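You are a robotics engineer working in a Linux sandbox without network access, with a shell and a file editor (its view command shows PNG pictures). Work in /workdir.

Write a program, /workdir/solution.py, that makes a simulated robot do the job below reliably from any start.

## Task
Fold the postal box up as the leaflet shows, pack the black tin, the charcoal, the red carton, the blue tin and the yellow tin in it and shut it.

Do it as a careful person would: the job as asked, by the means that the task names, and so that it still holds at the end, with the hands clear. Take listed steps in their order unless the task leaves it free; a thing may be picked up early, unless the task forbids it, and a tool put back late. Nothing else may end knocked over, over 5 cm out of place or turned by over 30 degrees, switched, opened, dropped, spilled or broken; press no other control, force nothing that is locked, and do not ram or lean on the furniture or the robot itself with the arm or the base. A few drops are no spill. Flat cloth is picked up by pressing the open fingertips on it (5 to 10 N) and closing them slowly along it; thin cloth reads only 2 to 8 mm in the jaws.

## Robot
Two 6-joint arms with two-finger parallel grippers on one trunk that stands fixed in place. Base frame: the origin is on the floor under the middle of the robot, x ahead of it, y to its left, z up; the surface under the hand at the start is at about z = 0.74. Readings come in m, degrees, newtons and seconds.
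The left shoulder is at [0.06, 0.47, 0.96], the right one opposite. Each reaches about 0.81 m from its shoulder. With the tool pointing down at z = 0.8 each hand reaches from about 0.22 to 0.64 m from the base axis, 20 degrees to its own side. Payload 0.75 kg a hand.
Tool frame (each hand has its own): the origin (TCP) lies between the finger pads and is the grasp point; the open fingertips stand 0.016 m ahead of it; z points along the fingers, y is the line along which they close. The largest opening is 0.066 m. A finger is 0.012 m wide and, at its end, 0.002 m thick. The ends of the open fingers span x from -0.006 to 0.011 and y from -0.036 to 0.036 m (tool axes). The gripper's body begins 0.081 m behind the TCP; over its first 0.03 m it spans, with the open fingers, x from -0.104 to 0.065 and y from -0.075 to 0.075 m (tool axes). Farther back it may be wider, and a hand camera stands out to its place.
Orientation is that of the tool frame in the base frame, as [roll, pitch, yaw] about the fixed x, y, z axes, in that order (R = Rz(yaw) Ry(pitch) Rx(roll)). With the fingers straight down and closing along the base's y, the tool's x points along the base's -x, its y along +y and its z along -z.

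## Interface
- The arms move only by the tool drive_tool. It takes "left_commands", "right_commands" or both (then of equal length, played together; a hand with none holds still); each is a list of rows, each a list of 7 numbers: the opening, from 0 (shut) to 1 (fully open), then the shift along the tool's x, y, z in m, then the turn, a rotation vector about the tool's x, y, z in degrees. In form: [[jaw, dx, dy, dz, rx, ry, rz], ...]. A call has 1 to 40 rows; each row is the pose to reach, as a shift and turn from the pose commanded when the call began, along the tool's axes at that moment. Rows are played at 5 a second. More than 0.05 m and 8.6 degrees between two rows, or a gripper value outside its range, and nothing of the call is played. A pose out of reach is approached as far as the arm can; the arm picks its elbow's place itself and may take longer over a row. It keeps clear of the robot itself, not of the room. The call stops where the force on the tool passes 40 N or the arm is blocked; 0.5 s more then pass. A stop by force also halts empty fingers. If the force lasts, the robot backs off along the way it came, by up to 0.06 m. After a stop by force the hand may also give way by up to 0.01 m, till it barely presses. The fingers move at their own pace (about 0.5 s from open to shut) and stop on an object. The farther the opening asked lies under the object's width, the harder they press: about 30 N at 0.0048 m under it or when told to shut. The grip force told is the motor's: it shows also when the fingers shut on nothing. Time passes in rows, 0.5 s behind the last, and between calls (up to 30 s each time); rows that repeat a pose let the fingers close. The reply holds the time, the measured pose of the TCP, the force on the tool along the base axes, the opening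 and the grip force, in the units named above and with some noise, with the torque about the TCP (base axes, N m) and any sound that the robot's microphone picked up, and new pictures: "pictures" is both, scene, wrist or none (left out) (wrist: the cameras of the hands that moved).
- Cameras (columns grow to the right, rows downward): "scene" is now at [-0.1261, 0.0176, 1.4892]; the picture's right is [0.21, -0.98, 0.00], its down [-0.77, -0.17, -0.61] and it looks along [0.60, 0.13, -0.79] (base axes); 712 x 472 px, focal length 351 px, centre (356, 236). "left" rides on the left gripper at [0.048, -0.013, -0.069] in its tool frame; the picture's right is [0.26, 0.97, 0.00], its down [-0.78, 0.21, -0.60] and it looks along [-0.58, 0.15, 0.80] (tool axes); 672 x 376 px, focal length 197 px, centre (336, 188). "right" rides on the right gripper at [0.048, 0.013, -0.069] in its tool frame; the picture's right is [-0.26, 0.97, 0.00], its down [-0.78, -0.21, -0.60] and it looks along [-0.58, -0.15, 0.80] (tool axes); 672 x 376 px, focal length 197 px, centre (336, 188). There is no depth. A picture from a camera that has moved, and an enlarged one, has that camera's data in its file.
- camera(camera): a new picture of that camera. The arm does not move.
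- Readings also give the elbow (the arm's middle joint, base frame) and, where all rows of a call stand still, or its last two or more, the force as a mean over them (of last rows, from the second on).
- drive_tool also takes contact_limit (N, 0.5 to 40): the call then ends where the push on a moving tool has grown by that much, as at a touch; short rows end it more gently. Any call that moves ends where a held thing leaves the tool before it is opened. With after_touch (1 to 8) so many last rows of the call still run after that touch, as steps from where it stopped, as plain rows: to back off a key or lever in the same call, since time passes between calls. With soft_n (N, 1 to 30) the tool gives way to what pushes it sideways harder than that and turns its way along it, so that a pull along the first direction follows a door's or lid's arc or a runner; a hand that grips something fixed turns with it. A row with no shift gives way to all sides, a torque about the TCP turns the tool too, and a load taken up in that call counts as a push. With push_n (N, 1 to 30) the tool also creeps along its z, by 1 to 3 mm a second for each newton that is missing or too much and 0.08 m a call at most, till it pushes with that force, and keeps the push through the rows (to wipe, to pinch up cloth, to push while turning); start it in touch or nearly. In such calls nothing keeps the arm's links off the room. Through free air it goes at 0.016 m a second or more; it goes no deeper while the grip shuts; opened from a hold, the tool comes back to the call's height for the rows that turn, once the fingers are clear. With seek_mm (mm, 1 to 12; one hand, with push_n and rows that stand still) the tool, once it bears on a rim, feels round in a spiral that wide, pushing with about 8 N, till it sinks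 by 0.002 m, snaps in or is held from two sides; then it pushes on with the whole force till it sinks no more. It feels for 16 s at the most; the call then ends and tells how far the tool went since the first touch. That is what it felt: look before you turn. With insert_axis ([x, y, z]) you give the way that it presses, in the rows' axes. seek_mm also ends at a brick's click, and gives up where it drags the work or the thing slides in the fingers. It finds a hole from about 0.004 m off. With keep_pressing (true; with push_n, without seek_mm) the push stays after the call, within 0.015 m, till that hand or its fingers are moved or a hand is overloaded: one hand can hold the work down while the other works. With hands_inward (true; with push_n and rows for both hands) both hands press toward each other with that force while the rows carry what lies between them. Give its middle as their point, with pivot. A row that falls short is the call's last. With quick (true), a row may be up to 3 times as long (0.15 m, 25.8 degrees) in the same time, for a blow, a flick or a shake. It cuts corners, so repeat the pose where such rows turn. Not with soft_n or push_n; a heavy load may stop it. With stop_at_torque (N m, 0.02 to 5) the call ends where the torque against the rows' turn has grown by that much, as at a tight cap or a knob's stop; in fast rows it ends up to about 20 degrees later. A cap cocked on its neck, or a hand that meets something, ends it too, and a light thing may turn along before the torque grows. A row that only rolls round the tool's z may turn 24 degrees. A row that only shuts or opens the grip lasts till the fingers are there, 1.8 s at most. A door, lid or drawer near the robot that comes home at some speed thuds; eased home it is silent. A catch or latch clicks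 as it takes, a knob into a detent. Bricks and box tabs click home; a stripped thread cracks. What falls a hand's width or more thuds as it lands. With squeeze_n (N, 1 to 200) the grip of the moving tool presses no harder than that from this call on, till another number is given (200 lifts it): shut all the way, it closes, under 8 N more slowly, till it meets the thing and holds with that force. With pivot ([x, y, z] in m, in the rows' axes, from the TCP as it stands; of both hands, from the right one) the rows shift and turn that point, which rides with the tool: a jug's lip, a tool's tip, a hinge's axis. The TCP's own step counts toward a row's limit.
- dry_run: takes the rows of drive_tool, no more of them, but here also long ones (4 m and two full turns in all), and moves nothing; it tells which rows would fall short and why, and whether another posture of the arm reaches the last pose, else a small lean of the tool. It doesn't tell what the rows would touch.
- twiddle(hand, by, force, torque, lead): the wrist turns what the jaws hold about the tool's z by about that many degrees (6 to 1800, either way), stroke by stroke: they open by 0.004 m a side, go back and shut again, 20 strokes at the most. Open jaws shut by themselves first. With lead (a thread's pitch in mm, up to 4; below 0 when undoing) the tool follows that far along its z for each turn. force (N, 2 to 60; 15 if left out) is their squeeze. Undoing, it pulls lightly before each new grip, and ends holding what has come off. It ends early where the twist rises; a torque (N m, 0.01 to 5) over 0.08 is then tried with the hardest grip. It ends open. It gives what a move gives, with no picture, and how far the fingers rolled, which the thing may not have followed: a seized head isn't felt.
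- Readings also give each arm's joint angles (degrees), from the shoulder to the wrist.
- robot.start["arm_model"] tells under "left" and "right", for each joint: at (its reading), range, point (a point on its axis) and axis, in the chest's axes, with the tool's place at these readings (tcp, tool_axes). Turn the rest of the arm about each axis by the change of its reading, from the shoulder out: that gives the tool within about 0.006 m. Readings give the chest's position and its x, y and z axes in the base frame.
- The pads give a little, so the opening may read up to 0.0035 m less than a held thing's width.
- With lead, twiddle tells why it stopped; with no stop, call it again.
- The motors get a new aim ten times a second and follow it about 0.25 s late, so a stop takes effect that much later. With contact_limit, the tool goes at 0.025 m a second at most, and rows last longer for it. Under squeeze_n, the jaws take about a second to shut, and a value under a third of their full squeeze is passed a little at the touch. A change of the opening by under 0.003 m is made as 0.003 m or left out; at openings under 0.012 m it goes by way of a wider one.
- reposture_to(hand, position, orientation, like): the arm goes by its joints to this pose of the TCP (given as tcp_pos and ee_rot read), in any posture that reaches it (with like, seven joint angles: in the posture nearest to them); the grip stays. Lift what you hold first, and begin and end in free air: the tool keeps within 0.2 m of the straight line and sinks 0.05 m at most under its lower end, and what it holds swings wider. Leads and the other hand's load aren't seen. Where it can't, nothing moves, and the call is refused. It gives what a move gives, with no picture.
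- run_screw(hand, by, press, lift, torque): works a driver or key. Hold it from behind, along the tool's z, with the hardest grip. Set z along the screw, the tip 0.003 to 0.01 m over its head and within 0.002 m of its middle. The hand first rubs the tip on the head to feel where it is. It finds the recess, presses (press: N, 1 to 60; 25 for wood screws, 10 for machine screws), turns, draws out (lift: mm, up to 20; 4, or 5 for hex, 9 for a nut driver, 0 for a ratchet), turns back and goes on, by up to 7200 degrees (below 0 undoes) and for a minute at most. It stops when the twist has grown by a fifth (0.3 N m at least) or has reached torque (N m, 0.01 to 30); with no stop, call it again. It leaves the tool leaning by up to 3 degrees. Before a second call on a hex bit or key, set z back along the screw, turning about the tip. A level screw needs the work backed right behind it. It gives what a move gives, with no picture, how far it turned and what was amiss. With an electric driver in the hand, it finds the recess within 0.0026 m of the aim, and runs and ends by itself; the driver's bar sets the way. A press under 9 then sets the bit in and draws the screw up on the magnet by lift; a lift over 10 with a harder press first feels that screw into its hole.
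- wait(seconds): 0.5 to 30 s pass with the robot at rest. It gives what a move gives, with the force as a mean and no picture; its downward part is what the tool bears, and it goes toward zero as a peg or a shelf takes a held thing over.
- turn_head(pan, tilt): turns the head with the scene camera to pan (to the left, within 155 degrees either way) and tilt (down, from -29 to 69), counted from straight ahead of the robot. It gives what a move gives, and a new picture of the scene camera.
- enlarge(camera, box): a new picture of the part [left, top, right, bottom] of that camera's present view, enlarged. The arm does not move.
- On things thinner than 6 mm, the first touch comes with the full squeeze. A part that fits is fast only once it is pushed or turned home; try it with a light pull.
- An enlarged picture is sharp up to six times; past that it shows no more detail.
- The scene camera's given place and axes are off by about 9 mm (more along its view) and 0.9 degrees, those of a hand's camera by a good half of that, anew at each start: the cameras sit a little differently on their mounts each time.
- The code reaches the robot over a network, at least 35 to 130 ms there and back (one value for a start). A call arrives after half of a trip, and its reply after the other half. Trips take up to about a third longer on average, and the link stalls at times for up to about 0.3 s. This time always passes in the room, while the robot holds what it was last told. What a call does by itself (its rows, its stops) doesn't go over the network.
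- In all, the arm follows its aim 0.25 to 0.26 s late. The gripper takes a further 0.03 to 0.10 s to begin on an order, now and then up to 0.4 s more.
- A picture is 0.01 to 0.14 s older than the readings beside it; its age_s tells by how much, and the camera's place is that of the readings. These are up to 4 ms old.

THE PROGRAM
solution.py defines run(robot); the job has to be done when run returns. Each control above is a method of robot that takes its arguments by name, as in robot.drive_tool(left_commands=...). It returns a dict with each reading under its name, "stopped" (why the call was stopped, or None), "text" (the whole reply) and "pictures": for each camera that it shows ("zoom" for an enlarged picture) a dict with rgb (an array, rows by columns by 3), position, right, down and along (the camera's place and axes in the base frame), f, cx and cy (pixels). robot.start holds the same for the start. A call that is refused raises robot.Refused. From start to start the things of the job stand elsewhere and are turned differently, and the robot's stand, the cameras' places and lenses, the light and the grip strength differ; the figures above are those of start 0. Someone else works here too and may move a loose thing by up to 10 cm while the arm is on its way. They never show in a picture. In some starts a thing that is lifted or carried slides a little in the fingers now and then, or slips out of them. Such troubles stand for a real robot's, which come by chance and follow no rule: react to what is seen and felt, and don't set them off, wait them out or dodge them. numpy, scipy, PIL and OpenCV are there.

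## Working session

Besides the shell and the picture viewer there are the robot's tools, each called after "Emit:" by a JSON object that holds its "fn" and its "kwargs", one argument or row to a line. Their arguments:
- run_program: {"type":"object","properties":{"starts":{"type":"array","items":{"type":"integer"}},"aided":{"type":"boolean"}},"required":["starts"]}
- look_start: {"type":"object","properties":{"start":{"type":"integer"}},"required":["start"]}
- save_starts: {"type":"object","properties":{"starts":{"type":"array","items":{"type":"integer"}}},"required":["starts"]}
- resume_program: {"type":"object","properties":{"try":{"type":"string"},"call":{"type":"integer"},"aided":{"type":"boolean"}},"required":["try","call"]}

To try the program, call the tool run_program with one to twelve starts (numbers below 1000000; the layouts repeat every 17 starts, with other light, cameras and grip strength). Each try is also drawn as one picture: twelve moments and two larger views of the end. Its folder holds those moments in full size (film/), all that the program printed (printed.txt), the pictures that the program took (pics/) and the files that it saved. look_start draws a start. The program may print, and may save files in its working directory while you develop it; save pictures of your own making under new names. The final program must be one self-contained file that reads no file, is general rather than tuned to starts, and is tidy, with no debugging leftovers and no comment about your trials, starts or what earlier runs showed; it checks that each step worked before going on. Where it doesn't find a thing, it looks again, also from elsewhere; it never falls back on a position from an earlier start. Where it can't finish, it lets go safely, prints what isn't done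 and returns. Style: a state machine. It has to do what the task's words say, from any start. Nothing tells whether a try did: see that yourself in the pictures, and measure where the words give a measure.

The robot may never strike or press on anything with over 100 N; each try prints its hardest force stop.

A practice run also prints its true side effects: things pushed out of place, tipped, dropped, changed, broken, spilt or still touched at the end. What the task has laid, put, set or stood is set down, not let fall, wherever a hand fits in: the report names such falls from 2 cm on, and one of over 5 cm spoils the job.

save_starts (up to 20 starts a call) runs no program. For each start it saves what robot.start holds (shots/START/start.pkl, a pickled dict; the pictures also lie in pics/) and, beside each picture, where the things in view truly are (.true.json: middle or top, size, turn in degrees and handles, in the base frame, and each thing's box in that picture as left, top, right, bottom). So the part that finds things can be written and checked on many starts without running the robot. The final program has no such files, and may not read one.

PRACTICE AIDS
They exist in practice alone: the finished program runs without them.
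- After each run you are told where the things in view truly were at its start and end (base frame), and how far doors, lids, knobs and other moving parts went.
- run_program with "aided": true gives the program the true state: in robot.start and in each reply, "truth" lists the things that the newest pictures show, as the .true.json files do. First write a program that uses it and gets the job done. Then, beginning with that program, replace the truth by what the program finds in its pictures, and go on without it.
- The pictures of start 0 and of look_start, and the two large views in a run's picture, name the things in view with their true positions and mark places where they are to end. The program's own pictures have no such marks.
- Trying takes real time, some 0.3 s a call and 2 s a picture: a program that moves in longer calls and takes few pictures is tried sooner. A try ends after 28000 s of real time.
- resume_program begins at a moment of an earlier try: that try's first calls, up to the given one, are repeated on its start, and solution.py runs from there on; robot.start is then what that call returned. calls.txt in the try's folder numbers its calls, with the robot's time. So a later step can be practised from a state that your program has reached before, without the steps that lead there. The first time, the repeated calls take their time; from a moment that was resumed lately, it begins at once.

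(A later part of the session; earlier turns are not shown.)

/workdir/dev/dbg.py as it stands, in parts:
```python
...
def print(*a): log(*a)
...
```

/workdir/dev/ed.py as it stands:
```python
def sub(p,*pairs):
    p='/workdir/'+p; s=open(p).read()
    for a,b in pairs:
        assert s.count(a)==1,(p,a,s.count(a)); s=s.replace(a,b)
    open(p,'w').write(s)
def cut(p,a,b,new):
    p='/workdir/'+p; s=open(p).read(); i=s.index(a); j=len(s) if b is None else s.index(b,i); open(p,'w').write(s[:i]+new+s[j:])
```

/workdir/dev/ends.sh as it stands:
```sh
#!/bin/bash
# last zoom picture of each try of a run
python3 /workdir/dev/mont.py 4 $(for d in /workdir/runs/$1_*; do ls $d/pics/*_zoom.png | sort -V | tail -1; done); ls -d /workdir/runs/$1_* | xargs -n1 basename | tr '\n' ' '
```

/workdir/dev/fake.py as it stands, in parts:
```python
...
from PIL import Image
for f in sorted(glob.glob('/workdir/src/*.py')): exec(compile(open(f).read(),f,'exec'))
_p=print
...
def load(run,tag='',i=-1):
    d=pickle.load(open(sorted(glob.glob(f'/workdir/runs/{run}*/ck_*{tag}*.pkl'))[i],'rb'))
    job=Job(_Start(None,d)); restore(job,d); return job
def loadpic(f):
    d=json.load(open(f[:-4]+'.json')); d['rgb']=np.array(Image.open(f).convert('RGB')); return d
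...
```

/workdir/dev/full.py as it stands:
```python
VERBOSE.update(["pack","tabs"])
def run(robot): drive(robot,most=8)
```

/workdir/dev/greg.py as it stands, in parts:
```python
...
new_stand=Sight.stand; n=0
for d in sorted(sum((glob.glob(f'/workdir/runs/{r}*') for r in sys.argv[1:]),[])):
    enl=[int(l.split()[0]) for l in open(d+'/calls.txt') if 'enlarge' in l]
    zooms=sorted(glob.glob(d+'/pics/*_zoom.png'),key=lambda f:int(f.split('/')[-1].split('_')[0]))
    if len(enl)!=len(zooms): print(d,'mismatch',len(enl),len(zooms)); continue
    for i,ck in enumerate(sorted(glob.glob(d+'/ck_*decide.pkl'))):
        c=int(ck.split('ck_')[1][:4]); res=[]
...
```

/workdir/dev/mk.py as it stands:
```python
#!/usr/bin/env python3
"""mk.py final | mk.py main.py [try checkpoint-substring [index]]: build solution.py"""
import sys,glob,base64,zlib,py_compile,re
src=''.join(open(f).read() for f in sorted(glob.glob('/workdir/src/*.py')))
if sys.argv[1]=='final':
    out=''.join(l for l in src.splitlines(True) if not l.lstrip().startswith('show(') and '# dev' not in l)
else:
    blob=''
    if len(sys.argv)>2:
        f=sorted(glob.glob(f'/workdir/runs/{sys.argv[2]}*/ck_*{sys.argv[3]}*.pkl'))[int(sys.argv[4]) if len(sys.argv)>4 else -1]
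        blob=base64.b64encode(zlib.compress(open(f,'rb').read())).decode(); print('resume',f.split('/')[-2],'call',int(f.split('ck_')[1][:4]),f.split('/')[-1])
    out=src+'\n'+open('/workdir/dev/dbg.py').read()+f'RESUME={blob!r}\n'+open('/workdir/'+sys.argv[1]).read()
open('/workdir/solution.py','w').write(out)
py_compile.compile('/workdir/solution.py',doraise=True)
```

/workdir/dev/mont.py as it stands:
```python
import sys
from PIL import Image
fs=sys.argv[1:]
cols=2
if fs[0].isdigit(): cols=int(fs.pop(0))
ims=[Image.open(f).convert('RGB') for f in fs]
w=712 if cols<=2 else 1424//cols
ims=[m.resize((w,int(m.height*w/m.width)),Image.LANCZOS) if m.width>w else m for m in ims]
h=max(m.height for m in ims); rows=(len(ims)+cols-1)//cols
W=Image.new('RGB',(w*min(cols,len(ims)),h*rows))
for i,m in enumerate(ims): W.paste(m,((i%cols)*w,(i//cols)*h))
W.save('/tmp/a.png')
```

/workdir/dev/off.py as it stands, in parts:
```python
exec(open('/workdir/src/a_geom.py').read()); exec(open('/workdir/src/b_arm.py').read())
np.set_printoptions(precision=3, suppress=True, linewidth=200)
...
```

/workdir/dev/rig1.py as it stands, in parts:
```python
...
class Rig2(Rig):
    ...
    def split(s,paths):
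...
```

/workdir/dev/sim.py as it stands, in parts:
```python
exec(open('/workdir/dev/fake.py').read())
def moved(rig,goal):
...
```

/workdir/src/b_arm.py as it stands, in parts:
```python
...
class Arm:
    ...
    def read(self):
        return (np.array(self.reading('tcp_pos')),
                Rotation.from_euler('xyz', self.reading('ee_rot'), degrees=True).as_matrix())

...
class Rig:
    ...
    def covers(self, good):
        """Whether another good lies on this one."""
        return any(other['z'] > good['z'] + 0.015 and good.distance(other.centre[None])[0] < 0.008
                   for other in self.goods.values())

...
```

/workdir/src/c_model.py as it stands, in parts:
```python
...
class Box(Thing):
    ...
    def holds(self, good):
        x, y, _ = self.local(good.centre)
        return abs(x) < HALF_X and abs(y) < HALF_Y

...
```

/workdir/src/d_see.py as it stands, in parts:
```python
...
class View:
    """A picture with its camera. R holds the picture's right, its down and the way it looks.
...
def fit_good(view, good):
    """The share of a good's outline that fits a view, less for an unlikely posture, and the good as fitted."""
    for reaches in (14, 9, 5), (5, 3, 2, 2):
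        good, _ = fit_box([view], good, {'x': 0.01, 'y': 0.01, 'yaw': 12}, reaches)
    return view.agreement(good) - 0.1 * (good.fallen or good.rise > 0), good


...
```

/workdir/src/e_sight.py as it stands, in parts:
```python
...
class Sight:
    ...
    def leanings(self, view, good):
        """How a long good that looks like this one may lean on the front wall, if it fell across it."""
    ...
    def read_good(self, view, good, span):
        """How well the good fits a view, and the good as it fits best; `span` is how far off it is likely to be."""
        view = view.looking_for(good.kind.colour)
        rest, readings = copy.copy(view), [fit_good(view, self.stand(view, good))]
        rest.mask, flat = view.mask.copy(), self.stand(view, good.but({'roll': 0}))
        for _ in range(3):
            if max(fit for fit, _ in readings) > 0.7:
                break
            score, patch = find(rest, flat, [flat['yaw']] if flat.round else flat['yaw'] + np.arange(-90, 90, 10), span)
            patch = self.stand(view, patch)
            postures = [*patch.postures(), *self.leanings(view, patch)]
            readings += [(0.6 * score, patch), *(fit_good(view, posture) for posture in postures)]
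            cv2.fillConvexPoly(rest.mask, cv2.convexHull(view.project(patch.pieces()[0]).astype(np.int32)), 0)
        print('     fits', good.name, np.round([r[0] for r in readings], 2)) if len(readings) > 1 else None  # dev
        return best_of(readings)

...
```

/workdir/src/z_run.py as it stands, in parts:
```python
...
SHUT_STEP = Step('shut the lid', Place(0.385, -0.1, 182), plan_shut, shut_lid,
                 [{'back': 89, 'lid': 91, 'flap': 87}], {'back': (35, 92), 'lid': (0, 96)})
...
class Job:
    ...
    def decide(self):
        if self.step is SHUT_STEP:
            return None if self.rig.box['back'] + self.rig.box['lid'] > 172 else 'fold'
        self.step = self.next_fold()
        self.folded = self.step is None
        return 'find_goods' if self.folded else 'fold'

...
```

```bash
cd /workdir && cat > /tmp/e2.py <<'EOF'
exec(open('/workdir/dev/ed.py').read())
sub('src/e_sight.py',
('''        """How well the good fits a view, and the good as it fits best; `span` is how far off it is likely to be."""
''','''        """How well the good fits a view, and the good as it fits best; `span` is how far off it is likely to be.

        What has its colour but lies far both from its last place and from the box is something else.
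        """
'''),
('''            postures = [*patch.postures(), *self.leanings(view, patch)]
            readings += [(0.6 * score, patch), *(fit_good(view, posture) for posture in postures)]
''','''            if min(np.linalg.norm(patch.centre - thing.centre) for thing in (good, self.rig.box)) < 0.3:
                postures = [*patch.postures(), *self.leanings(view, patch)]
                readings += [(0.6 * score, patch), *(fit_good(view, posture) for posture in postures)]
'''))
s=open('src/a_geom.py').read()
open('src/a_geom.py','w').write('''"""Fold a postal box up from its flat blank, pack five goods in it and shut it.

The flat blank first serves as a gauge for the head's camera and for both arms. From then on the state machine `Job`
reads the box's creases and the goods from pictures, does the first step that is still lacking, and looks again.
"""
'''+s)
EOF
python3 /tmp/e2.py && cat > dev/greg2.py <<'EOF'
"""regression of find_goods on saved checkpoints: prints result per view into a pickle, for the src dir given"""
import sys
src=sys.argv[1]; out=sys.argv[2]; runs=sys.argv[3:]
exec(open('/workdir/dev/fake.py').read().replace('/workdir/src/',src))
log=lambda *a: None
res={}
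for d in sorted(sum((glob.glob(f'/workdir/runs/{r}*') for r in runs),[])):
    enl=[int(l.split()[0]) for l in open(d+'/calls.txt') if 'enlarge' in l]
    zooms=sorted(glob.glob(d+'/pics/*_zoom.png'),key=lambda f:int(f.split('/')[-1].split('_')[0]))
    if len(enl)!=len(zooms): continue
    for i,ck in enumerate(sorted(glob.glob(d+'/ck_*decide.pkl'))):
        c=int(ck.split('ck_')[1][:4])
        if c+1 not in enl: continue
        job=load(d.split('/')[-1],'decide',i); s=job.sight
        if job.rig.box['flap']<45 or job.step is SHUT_STEP: continue
        v=View(loadpic(zooms[enl.index(c+1)]),s.grey,*s.pose)
        for g in sorted(job.rig.goods.values(), key=lambda good: (job.rig.box.holds(good), -good['z'])):
            if not job.rig.covers(g):
                f,h=s.read_good(v,g,0.3); res[d[-12:],c,g.name]=f,h.centre,job.rig.box.holds(h),getattr(h,'mirrors',None)
                if f>0.25: job.rig.goods[g.name]=h
pickle.dump(res,open(out,'wb'))
EOF
(python3 dev/greg2.py /workdir/bak/src_102/ /tmp/old.pkl 099 100 102 | grep -v "^ ") & (python3 dev/greg2.py /workdir/src/ /tmp/new.pkl 099 100 102 | grep -v "^ "); wait
python3 - <<'EOF'
import pickle,numpy as np
np.set_printoptions(precision=3,suppress=True)
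a=pickle.load(open('/tmp/old.pkl','rb')); b=pickle.load(open('/tmp/new.pkl','rb')); print(len(a),len(b))
for k in a:
    if k in b and (np.linalg.norm(a[k][1]-b[k][1])>0.0025 or b[k][0]<0.45): print(k,round(a[k][0],2),a[k][1],round(b[k][0],2),b[k][1],b[k][2:])
for n in ('blue tin','yellow tin'):
  for ins in (0,1):
    for D in a,b:
        f=[v[0] for k,v in D.items() if k[2]==n and v[2]==ins]; print(n,ins,len(f),np.percentile(f,[0,5,25,50]).round(2))
EOF
```

```text
405 405
('102_start151', 459, 'yellow tin') 0.33 [ 0.526 -0.558  0.748] 0.38 [ 0.526 -0.558  0.748] (np.False_, False)
('102_start151', 478, 'yellow tin') 0.44 [ 0.53  -0.652  0.748] 0.44 [ 0.53  -0.652  0.748] (np.False_, True)
blue tin 0 54 [0.81 0.81 0.81 0.81]
blue tin 0 54 [0.81 0.81 0.81 0.81]
blue tin 1 27 [0.81 0.81 0.81 0.81]
blue tin 1 27 [0.81 0.81 0.81 0.81]
yellow tin 0 72 [0.33 0.59 0.65 0.77]
yellow tin 0 72 [0.38 0.59 0.65 0.77]
yellow tin 1 9 [0.61 0.66 0.81 0.81]
yellow tin 1 9 [0.61 0.66 0.81 0.81]
```

```bash
cd /workdir && python3 dev/mk.py dev/full.py
```

```text
(no output)
```

Emit:
{"fn": "run_program", "kwargs": {
  "starts": [151,122,110,120],
  "aided": true
}}

```text
start 151: the program ran to its end; ended at 1050 s after 590 calls; force stops 0; side effects: none; picture: runs/103_start151/film.png
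truly, at the start (base frame, m): postal box middle [0.428, -0.114, 0.741], turned 179.0 degrees; black tin middle [0.551, 0.138, 0.758], turned -85.0 degrees; postal box inside top [0.428, -0.115, 0.743], turned 179.0 degrees; charcoal middle [0.476, 0.141, 0.758], turned -92.0 degrees; red carton middle [0.411, 0.143, 0.757], turned -99.0 degrees; blue tin middle [0.347, 0.181, 0.758], turned -92.0 degrees; yellow tin middle [0.315, 0.112, 0.758], turned -92.0 degrees; postal box right side middle [0.307, -0.111, 0.741], turned to 0.0 degrees (shut 90.0, open 0.0); postal box right front ear middle [0.309, -0.004, 0.741], turned to -0.0 degrees (shut 90.0, open 0.0); top rail middle [0.35, 0.35, 0.746], turned -90.0 degrees; picture ledge middle [0.505, 0.272, 0.748], turned 0.0 degrees; order board middle [0.431, 0.142, 0.744], turned -92.0 degrees; postal box front wall middle [0.43, -0.008, 0.741], turned to -0.0 degrees (shut 90.0, open 0.0); easel upright middle [0.505, 0.363, 0.749], turned -90.0 degrees; postal box right back ear middle [0.305, -0.216, 0.741], turned to 0.0 degrees (shut 90.0, open 0.0); postal box wall top middle [0.43, 0.019, 0.741], turned to -0.0 degrees (shut 90.0, open 0.0)
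truly, at the end (base frame, m): postal box middle [0.363, -0.04, 0.741], turned -175.0 degrees; black tin middle [0.364, -0.064, 0.753], turned -85.0 degrees; postal box inside top [0.364, -0.042, 0.743], turned -175.0 degrees; charcoal middle [0.422, -0.056, 0.753], turned -84.0 degrees; red carton middle [0.313, -0.071, 0.752], turned -85.0 degrees; blue tin middle [0.369, 0.004, 0.753], turned -86.0 degrees; yellow tin middle [0.315, -0.002, 0.753], turned -87.0 degrees; ledge peg middle [0.333, 0.49, 0.747], turned -90.0 degrees; wing nut middle [0.335, 0.542, 0.749], turned -90.0 degrees; top rail middle [0.35, 0.35, 0.746], turned -90.0 degrees; folded yellow painting shirt middle [0.46, -0.625, 0.771], turned -89.0 degrees; wing nut middle [0.335, 0.608, 0.749], turned -90.0 degrees; folded yellow painting shirt middle [0.47, -0.62, 0.75], turned -91.0 degrees; easel foot middle [0.5, 0.42, 0.766], turned -90.0 degrees; ledge peg middle [0.333, 0.66, 0.747], turned -90.0 degrees; weighted easel sole middle [0.485, 0.575, 0.754], turned -90.0 degrees
truly, parts that move: postal box right side turns from 90 (shut) to 0 (open) degrees: 0 at the start, -0.4 to 147.2 on the way, 89.5 at the end; postal box right front ear turns from 90 (shut) to 0 (open) degrees: -0 at the start, -25.9 to 146.7 on the way, 89.6 at the end; postal box front wall turns from 90 (shut) to 0 (open) degrees: -0 at the start, -1.3 to 90.5 on the way, 89.4 at the end; postal box right back ear turns from 90 (shut) to 0 (open) degrees: 0 at the start, -27.5 to 154 on the way, 90.4 at the end; postal box wall top turns from 90 (shut) to 0 (open) degrees: -0 at the start, -0.3 to 97 on the way, 91.7 at the end; postal box lid flap turns from 90 (shut) to 0 (open) degrees: 0 at the start, -17.3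 to 117.4 on the way, 86.9 at the end; postal box right lid wing turns from 90 (shut) to 0 (open) degrees: 0 at the start, 0 to 149.6 on the way, 87.9 at the end; postal box left back ear turns from 90 (shut) to 0 (open) degrees: 0 at the start, -30.9 to 152.7 on the way, 89.4 at the end
calls 590 t=1050 last: shut the lid; again: {}

start 122: the program ran to its end; ended at 1102 s after 606 calls; force stops 0; side effects: none; picture: runs/103_start122/film.png
truly, at the start (base frame, m): postal box middle [0.441, -0.194, 0.742], turned -150.0 degrees; black tin middle [0.546, 0.134, 0.758], turned -84.0 degrees; postal box inside top [0.442, -0.195, 0.743], turned -150.0 degrees; charcoal middle [0.471, 0.135, 0.758], turned -91.0 degrees; red carton middle [0.406, 0.135, 0.757], turned -98.0 degrees; blue tin middle [0.342, 0.172, 0.758], turned -91.0 degrees; yellow tin middle [0.311, 0.102, 0.758], turned -91.0 degrees; postal box right front ear middle [0.283, -0.162, 0.742], turned to -0.0 degrees (shut 90.0, open 0.0); postal box front wall middle [0.387, -0.102, 0.742], turned to -0.0 degrees (shut 90.0, open 0.0); postal box wall top middle [0.373, -0.079, 0.742], turned to 0.0 degrees (shut 90.0, open 0.0); postal box inner wall middle [0.36, -0.056, 0.742], turned to 0.0 degrees (shut 90.0, open 0.0); order board middle [0.426, 0.135, 0.744], turned -91.0 degrees; postal box right side middle [0.337, -0.255, 0.742], turned to -0.0 degrees (shut 90.0, open 0.0); postal box left front ear middle [0.49, -0.04, 0.742], turned to -0.0 degrees (shut 90.0, open 0.0); top rail middle [0.35, 0.35, 0.746], turned -90.0 degrees; postal box left side middle [0.545, -0.132, 0.742], turned to -0.0 degrees (shut 90.0, open 0.0)
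truly, at the end (base frame, m): postal box middle [0.35, -0.043, 0.741], turned -174.0 degrees; black tin middle [0.352, -0.071, 0.753], turned -85.0 degrees; postal box inside top [0.35, -0.045, 0.743], turned -174.0 degrees; charcoal middle [0.409, -0.06, 0.753], turned -85.0 degrees; red carton middle [0.299, -0.076, 0.752], turned -85.0 degrees; blue tin middle [0.356, 0.0, 0.753], turned -85.0 degrees; yellow tin middle [0.301, -0.007, 0.753], turned -85.0 degrees; ledge peg middle [0.334, 0.49, 0.747], turned -90.0 degrees; wing nut middle [0.335, 0.542, 0.749], turned -90.0 degrees; top rail middle [0.35, 0.35, 0.746], turned -90.0 degrees; folded yellow painting shirt middle [0.46, -0.625, 0.771], turned -89.0 degrees; wing nut middle [0.335, 0.608, 0.749], turned -90.0 degrees; folded yellow painting shirt middle [0.47, -0.621, 0.75], turned -91.0 degrees; easel foot middle [0.5, 0.42, 0.766], turned -90.0 degrees; ledge peg middle [0.334, 0.66, 0.747], turned -90.0 degrees; weighted easel sole middle [0.485, 0.575, 0.754], turned -90.0 degrees
truly, parts that move: postal box right front ear turns from 90 (shut) to 0 (open) degrees: -0 at the start, -35.7 to 146.5 on the way, 89.6 at the end; postal box front wall turns from 90 (shut) to 0 (open) degrees: -0 at the start, -2.2 to 90.5 on the way, 89.4 at the end; postal box wall top turns from 90 (shut) to 0 (open) degrees: 0 at the start, -0.3 to 97.4 on the way, 93.4 at the end; postal box inner wall turns from 90 (shut) to 0 (open) degrees: 0 at the start, 0 to 110.2 on the way, 85.7 at the end; postal box right side turns from 90 (shut) to 0 (open) degrees: -0 at the start, -1 to 150.3 on the way, 90.2 at the end; postal box left front ear turns from 90 (shut) to 0 (open) degrees: -0 at the start, -34.7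 to 145.6 on the way, 89.6 at the end; postal box left side turns from 90 (shut) to 0 (open) degrees: -0 at the start, -0.2 to 150 on the way, 90.1 at the end; postal box right lid wing turns from 90 (shut) to 0 (open) degrees: 0 at the start, -0.2 to 145.1 on the way, 87.9 at the end
calls 606 t=1101 last: shut the lid; again: {'pack the charcoal': 2}
   pack pack the charcoal: the fingers missed the charcoal

start 110: the program ran to its end; ended at 1076 s after 602 calls; force stops 0; side effects: none; picture: runs/103_start110/film.png
truly, at the start (base frame, m): postal box middle [0.499, -0.282, 0.741], turned -158.0 degrees; black tin middle [0.599, 0.057, 0.758], turned -83.0 degrees; postal box inside top [0.5, -0.283, 0.743], turned -158.0 degrees; charcoal middle [0.524, 0.058, 0.758], turned -91.0 degrees; red carton middle [0.459, 0.058, 0.757], turned -97.0 degrees; blue tin middle [0.394, 0.094, 0.758], turned -90.0 degrees; yellow tin middle [0.364, 0.024, 0.758], turned -90.0 degrees; mast knob middle [0.357, 0.715, 0.748], turned -90.0 degrees; picture clamp middle [0.388, 0.633, 0.749], turned -90.0 degrees; postal box right front ear middle [0.347, -0.227, 0.741], turned to -0.0 degrees (shut 90.0, open 0.0); ledge peg middle [0.383, 0.56, 0.747], turned -90.0 degrees; postal box inner wall middle [0.439, -0.133, 0.741], turned to 0.0 degrees (shut 90.0, open 0.0); postal box wall top middle [0.449, -0.158, 0.741], turned to -0.0 degrees (shut 90.0, open 0.0); wing nut middle [0.385, 0.508, 0.749], turned -90.0 degrees; postal box front wall middle [0.459, -0.184, 0.741], turned to -0.0 degrees (shut 90.0, open 0.0); easel foot middle [0.55, 0.63, 0.766], turned -90.0 degrees
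truly, at the end (base frame, m): postal box middle [0.394, -0.101, 0.741], turned -179.0 degrees; black tin middle [0.392, -0.131, 0.753], turned -90.0 degrees; postal box inside top [0.394, -0.102, 0.743], turned -179.0 degrees; charcoal middle [0.45, -0.126, 0.753], turned -90.0 degrees; red carton middle [0.338, -0.126, 0.752], turned -90.0 degrees; blue tin middle [0.401, -0.058, 0.753], turned -89.0 degrees; yellow tin middle [0.346, -0.061, 0.753], turned -88.0 degrees; wing nut middle [0.385, 0.442, 0.749], turned -90.0 degrees; wing nut middle [0.385, 0.508, 0.749], turned -90.0 degrees; ledge peg middle [0.383, 0.39, 0.747], turned -90.0 degrees; ledge peg middle [0.383, 0.56, 0.747], turned -90.0 degrees; picture clamp middle [0.388, 0.633, 0.749], turned -90.0 degrees; top rail middle [0.4, 0.25, 0.746], turned -90.0 degrees; weighted easel sole middle [0.535, 0.475, 0.754], turned -90.0 degrees; folded yellow painting shirt middle [0.51, -0.724, 0.771], turned -89.0 degrees; mast knob middle [0.357, 0.715, 0.748], turned -90.0 degrees
truly, parts that move: postal box right front ear turns from 90 (shut) to 0 (open) degrees: -0 at the start, -24.8 to 146.6 on the way, 89.6 at the end; postal box inner wall turns from 90 (shut) to 0 (open) degrees: 0 at the start, 0 to 111.1 on the way, 87.5 at the end; postal box wall top turns from 90 (shut) to 0 (open) degrees: -0 at the start, -0.3 to 97.6 on the way, 91.6 at the end; postal box front wall turns from 90 (shut) to 0 (open) degrees: -0 at the start, -1.7 to 90.6 on the way, 89.4 at the end; postal box right lid wing turns from 90 (shut) to 0 (open) degrees: 0 at the start, -0.3 to 150.4 on the way, 88.3 at the end; postal box right back ear turns from 90 (shut) to 0 (open) degrees: 0 at the start, -26.4 to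 154.9 on the way, 89.5 at the end; postal box back wall turns from 90 (shut) to 0 (open) degrees: -0 at the start, -0.7 to 90.5 on the way, 87.4 at the end; postal box lid turns from 90 (shut) to 0 (open) degrees: 0 at the start, -0.5 to 93.8 on the way, 93.3 at the end
calls 602 t=1076 last: shut the lid; again: {}

start 120: the program ran to its end; ended at 1055 s after 600 calls; force stops 0; side effects: none; picture: runs/103_start120/film.png
truly, at the start (base frame, m): postal box middle [0.39, -0.136, 0.741], turned 177.0 degrees; black tin middle [0.525, 0.187, 0.758], turned -83.0 degrees; postal box inside top [0.39, -0.138, 0.743], turned 177.0 degrees; charcoal middle [0.45, 0.187, 0.758], turned -90.0 degrees; red carton middle [0.385, 0.186, 0.757], turned -97.0 degrees; blue tin middle [0.32, 0.222, 0.758], turned -90.0 degrees; yellow tin middle [0.29, 0.152, 0.758], turned -90.0 degrees; order board middle [0.405, 0.187, 0.744], turned -90.0 degrees; postal box front wall middle [0.396, -0.031, 0.741], turned to -0.0 degrees (shut 90.0, open 0.0); postal box wall top middle [0.398, -0.003, 0.741], turned to -0.0 degrees (shut 90.0, open 0.0); postal box right front ear middle [0.276, -0.022, 0.741], turned to -0.0 degrees (shut 90.0, open 0.0); postal box right side middle [0.269, -0.129, 0.741], turned to 0.0 degrees (shut 90.0, open 0.0); postal box inner wall middle [0.399, 0.024, 0.741], turned to 0.0 degrees (shut 90.0, open 0.0); picture ledge middle [0.455, 0.322, 0.748], turned 0.0 degrees; postal box back wall middle [0.384, -0.242, 0.741], turned to -0.0 degrees (shut 90.0, open 0.0); postal box left front ear middle [0.516, -0.036, 0.741], turned to -0.0 degrees (shut 90.0, open 0.0)
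truly, at the end (base frame, m): postal box middle [0.359, -0.041, 0.741], turned -174.0 degrees; black tin middle [0.362, -0.069, 0.753], turned -85.0 degrees; postal box inside top [0.359, -0.042, 0.743], turned -174.0 degrees; charcoal middle [0.42, -0.06, 0.753], turned -84.0 degrees; red carton middle [0.31, -0.075, 0.752], turned -85.0 degrees; blue tin middle [0.366, 0.002, 0.753], turned -84.0 degrees; yellow tin middle [0.311, -0.005, 0.753], turned -84.0 degrees; top rail middle [0.3, 0.4, 0.746], turned -90.0 degrees; folded yellow painting shirt middle [0.41, -0.579, 0.771], turned -90.0 degrees; ledge peg middle [0.284, 0.54, 0.747], turned -90.0 degrees; folded yellow painting shirt middle [0.42, -0.576, 0.75], turned -93.0 degrees; wing nut middle [0.285, 0.592, 0.749], turned -90.0 degrees; easel foot middle [0.45, 0.47, 0.766], turned -90.0 degrees; easel upright middle [0.456, 0.413, 0.749], turned -90.0 degrees; wing nut middle [0.285, 0.658, 0.749], turned -90.0 degrees; picture ledge middle [0.455, 0.322, 0.748], turned 0.0 degrees
truly, parts that move: postal box front wall turns from 90 (shut) to 0 (open) degrees: -0 at the start, -2.9 to 90.5 on the way, 89.4 at the end; postal box wall top turns from 90 (shut) to 0 (open) degrees: -0 at the start, -0.3 to 97.1 on the way, 92.1 at the end; postal box right front ear turns from 90 (shut) to 0 (open) degrees: -0 at the start, -32.9 to 146.9 on the way, 89.6 at the end; postal box right side turns from 90 (shut) to 0 (open) degrees: 0 at the start, -0.7 to 149.6 on the way, 89.5 at the end; postal box inner wall turns from 90 (shut) to 0 (open) degrees: 0 at the start, 0 to 110.3 on the way, 87.1 at the end; postal box back wall turns from 90 (shut) to 0 (open) degrees: -0 at the start, -1.1 to 90.5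 on the way, 87.4 at the end; postal box left front ear turns from 90 (shut) to 0 (open) degrees: -0 at the start, -35.2 to 145.9 on the way, 89.6 at the end; postal box lid flap turns from 90 (shut) to 0 (open) degrees: 0 at the start, -19.1 to 116.4 on the way, 85.9 at the end
calls 600 t=1055 last: shut the lid; again: {}
```

```bash
cd /workdir && grep -h "at hand\|yellow tin\|blue tin" runs/103*/log.txt | grep -v "TRUE\|fits" | cut -c1-130 | head -90; grep -n "missed" -B22 runs/103_start122/log.txt | cut -c1-170; bash dev/ends.sh 103
```

```text
   blue tin [0.395 0.087 0.748] yaw -180 err [  0.8  -6.6 -10. ] 0 tilt 0
   yellow tin [0.366 0.018 0.748] yaw -180 err [  1.6  -5.9 -10. ] 0 tilt 0
   blue tin [0.39  0.087 0.748] yaw -180 err [ -3.5  -6.6 -10. ] 0 tilt 0
   yellow tin [0.409 0.027 0.748] yaw -180 err [ -0.9  -5.  -10. ] 0 tilt 0
   yellow tin [0.407 0.027 0.748] yaw -180 err [ -3.5  -5.5 -10. ] 0 tilt 0
     at hand 0.8 [ 0.  -0.4  0. ] 0
     at hand same 0.81 (20, 0, -17, 0.012) -17
     at hand 0.88 [-1.8 -0.1  0. ] -1
     at hand same 0.72 (35, 0.01, -6, 0.02) -11
     at hand 0.88 [-2.   2.7  0. ] 0
     at hand same 0.63 (20, 0, 0, 0.02) 3
[526] == reach pack the blue tin
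     at hand 0.81 [-2.5  1.9  0. ] 0
[529] == pack pack the blue tin
     at hand same 0.91 (8, 0, 0, 0.02) -3
   blue tin in box [ -6. -42.   3.] yaw 0 err [ -3.5  -4.3 -10. ] 0 tilt 0
[549] == reach pack the yellow tin
     at hand 0.77 [-2.4  2.5  0. ] 0
[552] == pack pack the yellow tin
     at hand same 0.71 (8, 0, 0, 0.02) 0
   blue tin in box [ -6. -41.   3.] yaw 0 err [ -3.5  -4.5 -10. ] 0 tilt 0
   yellow tin in box [ 49. -39.   3.] yaw 0 err [ -2.   -4.6 -10. ] -1 tilt 0
   blue tin [0.313 0.213 0.748] yaw -180 err [ -6.9  -8.7 -10. ] 0 tilt 0
   yellow tin [0.286 0.146 0.748] yaw -180 err [ -3.8  -5.9 -10. ] 0 tilt 0
   blue tin [0.315 0.212 0.748] yaw -180 err [ -5.3 -10.4 -10. ] 0 tilt 0
   yellow tin [0.287 0.145 0.748] yaw -180 err [ -2.9  -7.2 -10. ] 0 tilt 0
   yellow tin [0.285 0.143 0.748] yaw -180 err [ -4.9  -8.9 -10. ] 0 tilt 0
     at hand 0.8 [ 2.2 -3.5  0. ] 0
     at hand same 0.63 (10, 0, 0, 0.02) 0
     at hand 0.67 [0.1 1.6 0. ] 0
     at hand same 0.84 (20, 0, 0, 0.02) -5
     at hand 0.89 [0.9 1.7 0. ] 0
     at hand same 0.63 (10, 0, 0, 0.02) 3
[537] == reach pack the blue tin
     at hand 0.81 [-0.5 -0.2  0. ] 0
[540] == pack pack the blue tin
     at hand same 0.98 (0, 0, 0, 0.02) 0
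   blue tin in box [ -7. -41.   3.] yaw 0 err [ -6.6  -7.1 -10. ] -1 tilt 0
[560] == reach pack the yellow tin
     at hand 0.81 [-0.5  1.1  0. ] 0
[563] == pack pack the yellow tin
     at hand same 0.92 (0, 0, 0, 0.02) 0
   blue tin in box [ -7. -41.   3.] yaw 0 err [ -6.5  -7.2 -10. ] -1 tilt 0
   yellow tin in box [ 48. -40.   3.] yaw 0 err [ -5.9  -6.5 -10. ] -1 tilt 0
   blue tin [0.352 0.177 0.748] yaw -180 err [ 10.    4.6 -10. ] 1 tilt 0
   yellow tin [0.324 0.11  0.748] yaw -180 err [ 13.1   8.2 -10. ] 1 tilt 0
   blue tin [0.343 0.167 0.748] yaw -180 err [  1.4  -5.3 -10. ] 1 tilt 0
   yellow tin [0.316 0.1   0.748] yaw -180 err [  4.7  -1.9 -10. ] 1 tilt 0
   yellow tin [0.313 0.099 0.748] yaw -180 err [  2.1  -3.4 -10. ] 1 tilt 0
     at hand 0.8 [ 1.9 -2.5  0. ] 1
     at hand same 0.88 (10, 0, 0, 0.02) 0
     at hand 0.67 [-0.6 -0.2  0. ] -2
     at hand 0.69 [0.3 2.3 0. ] 0
     at hand same 0.86 (20, 0, 0, 0.02) -5
     at hand 0.89 [1.  1.7 0. ] 0
     at hand same 0.74 (10, 0, 0, 0.02) 3
[543] == reach pack the blue tin
     at hand 0.81 [-1.  -0.1  0. ] 0
[546] == pack pack the blue tin
     at hand same 0.97 (0, 0, 0, 0.02) 0
   blue tin in box [ -7. -42.   3.] yaw 0 err [  1.8  -2.9 -10. ] 1 tilt 0
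[566] == reach pack the yellow tin
     at hand 0.85 [-0.7 -1.8  0. ] 0
[569] == pack pack the yellow tin
     at hand same 0.95 (0, 0, 0, 0.02) 0
   blue tin in box [ -7. -41.   3.] yaw 0 err [  1.8  -3.  -10. ] 1 tilt 0
   yellow tin in box [ 48. -40.   3.] yaw 0 err [  2.5  -2.  -10. ] 1 tilt 0
   blue tin [0.339 0.178 0.748] yaw -180 err [ -7.9  -2.9 -10. ] 2 tilt 0
   yellow tin [0.309 0.112 0.748] yaw -180 err [ -6.4   0.2 -10. ] 2 tilt 0
   blue tin [0.338 0.172 0.748] yaw -180 err [ -9.   -8.9 -10. ] 2 tilt 0
   yellow tin [0.308 0.106 0.748] yaw -180 err [ -6.9  -6.2 -10. ] 2 tilt 0
     at hand 0.8 [ 2.1 -1.4  0. ] 1
     at hand same 0.89 (10, 0, 0, 0.02) 0
     at hand 0.89 [0.5 2.3 0. ] 0
     at hand same 0.76 (20, 0, 0, 0.02) -5
     at hand 0.89 [1. 2. 0.] 0
     at hand same 0.68 (10, 0, 0, 0.02) 3
[527] == reach pack the blue tin
     at hand 0.81 [-0.7  1.1  0. ] 0
[530] == pack pack the blue tin
     at hand same 0.93 (0, 0, 0, 0.02) 0
   blue tin in box [ -6. -39.   3.] yaw 0 err [ -9.8  -6.5 -10. ] 2 tilt 0
[550] == reach pack the yellow tin
     at hand 0.72 [1.6 2.7 0. ] 0
[553] == pack pack the yellow tin
     at hand same 0.74 (0, 0, 0, 0.02) 0
   blue tin in box [ -6. -39.   3.] yaw 0 err [ -9.8  -6.4 -10. ] 2 tilt 0
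   yellow tin in box [ 48. -38.   3.] yaw 0 err [ -9.5  -6.7 -10. ] 3 tilt 0
141-[444] == move_box pack the black tin
142-[456]   survey 0.64 t=877.1 true [0.35, -0.043] -174, est [ 0.355 -0.045] -173.9, lid=/10
143-     fits yellow tin [0.57 0.54 0.36 0.57 0.14 0.07 0.15 0.12 0.   0.  ]
144-[457] == reach pack the black tin
145-     at hand 0.8 [ 1.9 -2.5  0. ] 1
146-[460] == pack pack the black tin
147-     gripped l err [-0.8  1.3 -1.5] [0.3 0.1 0.1] F [11.2, -7.5, -5.3] w 0.0451 23.7
148-      TRUE good-tip [-1.  5.  8.] -83.0 tilt 0
149-     over l err [-0.9  2.3 -2.2] [0.9 0.1 0. ] F [-10.4, 19.5, -0.6] w 0.0451 23.8
150-      TRUE good-tip [-4.  3.  8.] -84.0 tilt 1
151-     at hand same 0.88 (10, 0, 0, 0.02) 0
152-     set l err [-0.   0.2  0.2] [ 0.2 -0.1  0.1] F [-2.8, 4.5, 4.8] w 0.0451 24.1
153-      TRUE good-tip [-4.  3.  8.] -84.0 tilt 0
154-[479]   survey 0.64 t=906.5 true [0.35, -0.043] -174, est [ 0.356 -0.045] -173.9
155-     fits charcoal [0.67 0.48 0.72 0.54]
156-     fits yellow tin [0.58 0.54 0.35 0.58 0.26 0.03 0.14 0.23 0.05 0.15]
157-   black tin in box [ 1. 29.  3.] yaw -0 err [  4.6  -2.2 -10. ] -0 tilt 0
158-[480] == reach pack the charcoal
159-     at hand 0.67 [-0.6 -0.2  0. ] -2
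160-[483] == pack pack the charcoal
161-     gripped l err [-1.2 -0.1 -0.8] [ 0.1  0.3 -0.2] F [1.0, -0.4, -5.9] w 0.0 17.1
162-      TRUE good-tip [83.  7.  6.] -88.0 tilt 0
163:   SETBACK the fingers missed the charcoal ['state:2803', 'pack:2671', 'grip_good:2188']
164:setback: the fingers missed the charcoal
103_start110 103_start120 103_start122 103_start151 
```

View /workdir/runs/103_start151/film.png

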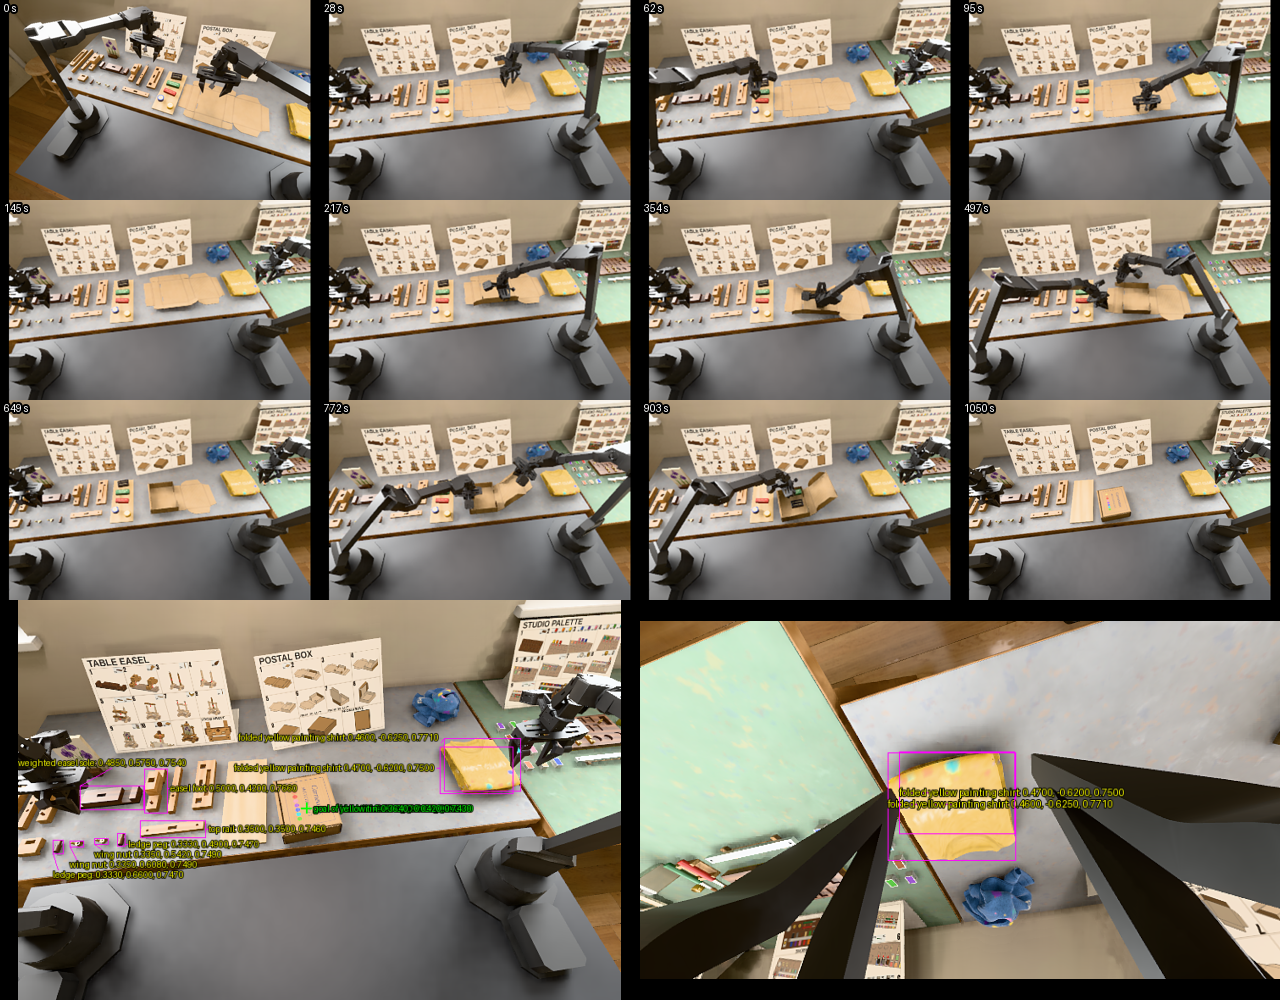

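```bash
cd /workdir && python3 dev/mk.py final && python3 dev/lint.py; wc -l solution.py; cp solution.py bak/final_104.py; rm -rf bak/src_104; cp -r src bak/src_104; grep -n "dev\b\|show(\|truth\|open(" solution.py | head
```

```text
once only: []
frame 657 {'name'}
undefined: set()
long: [] lines 2655
2655 solution.py
```

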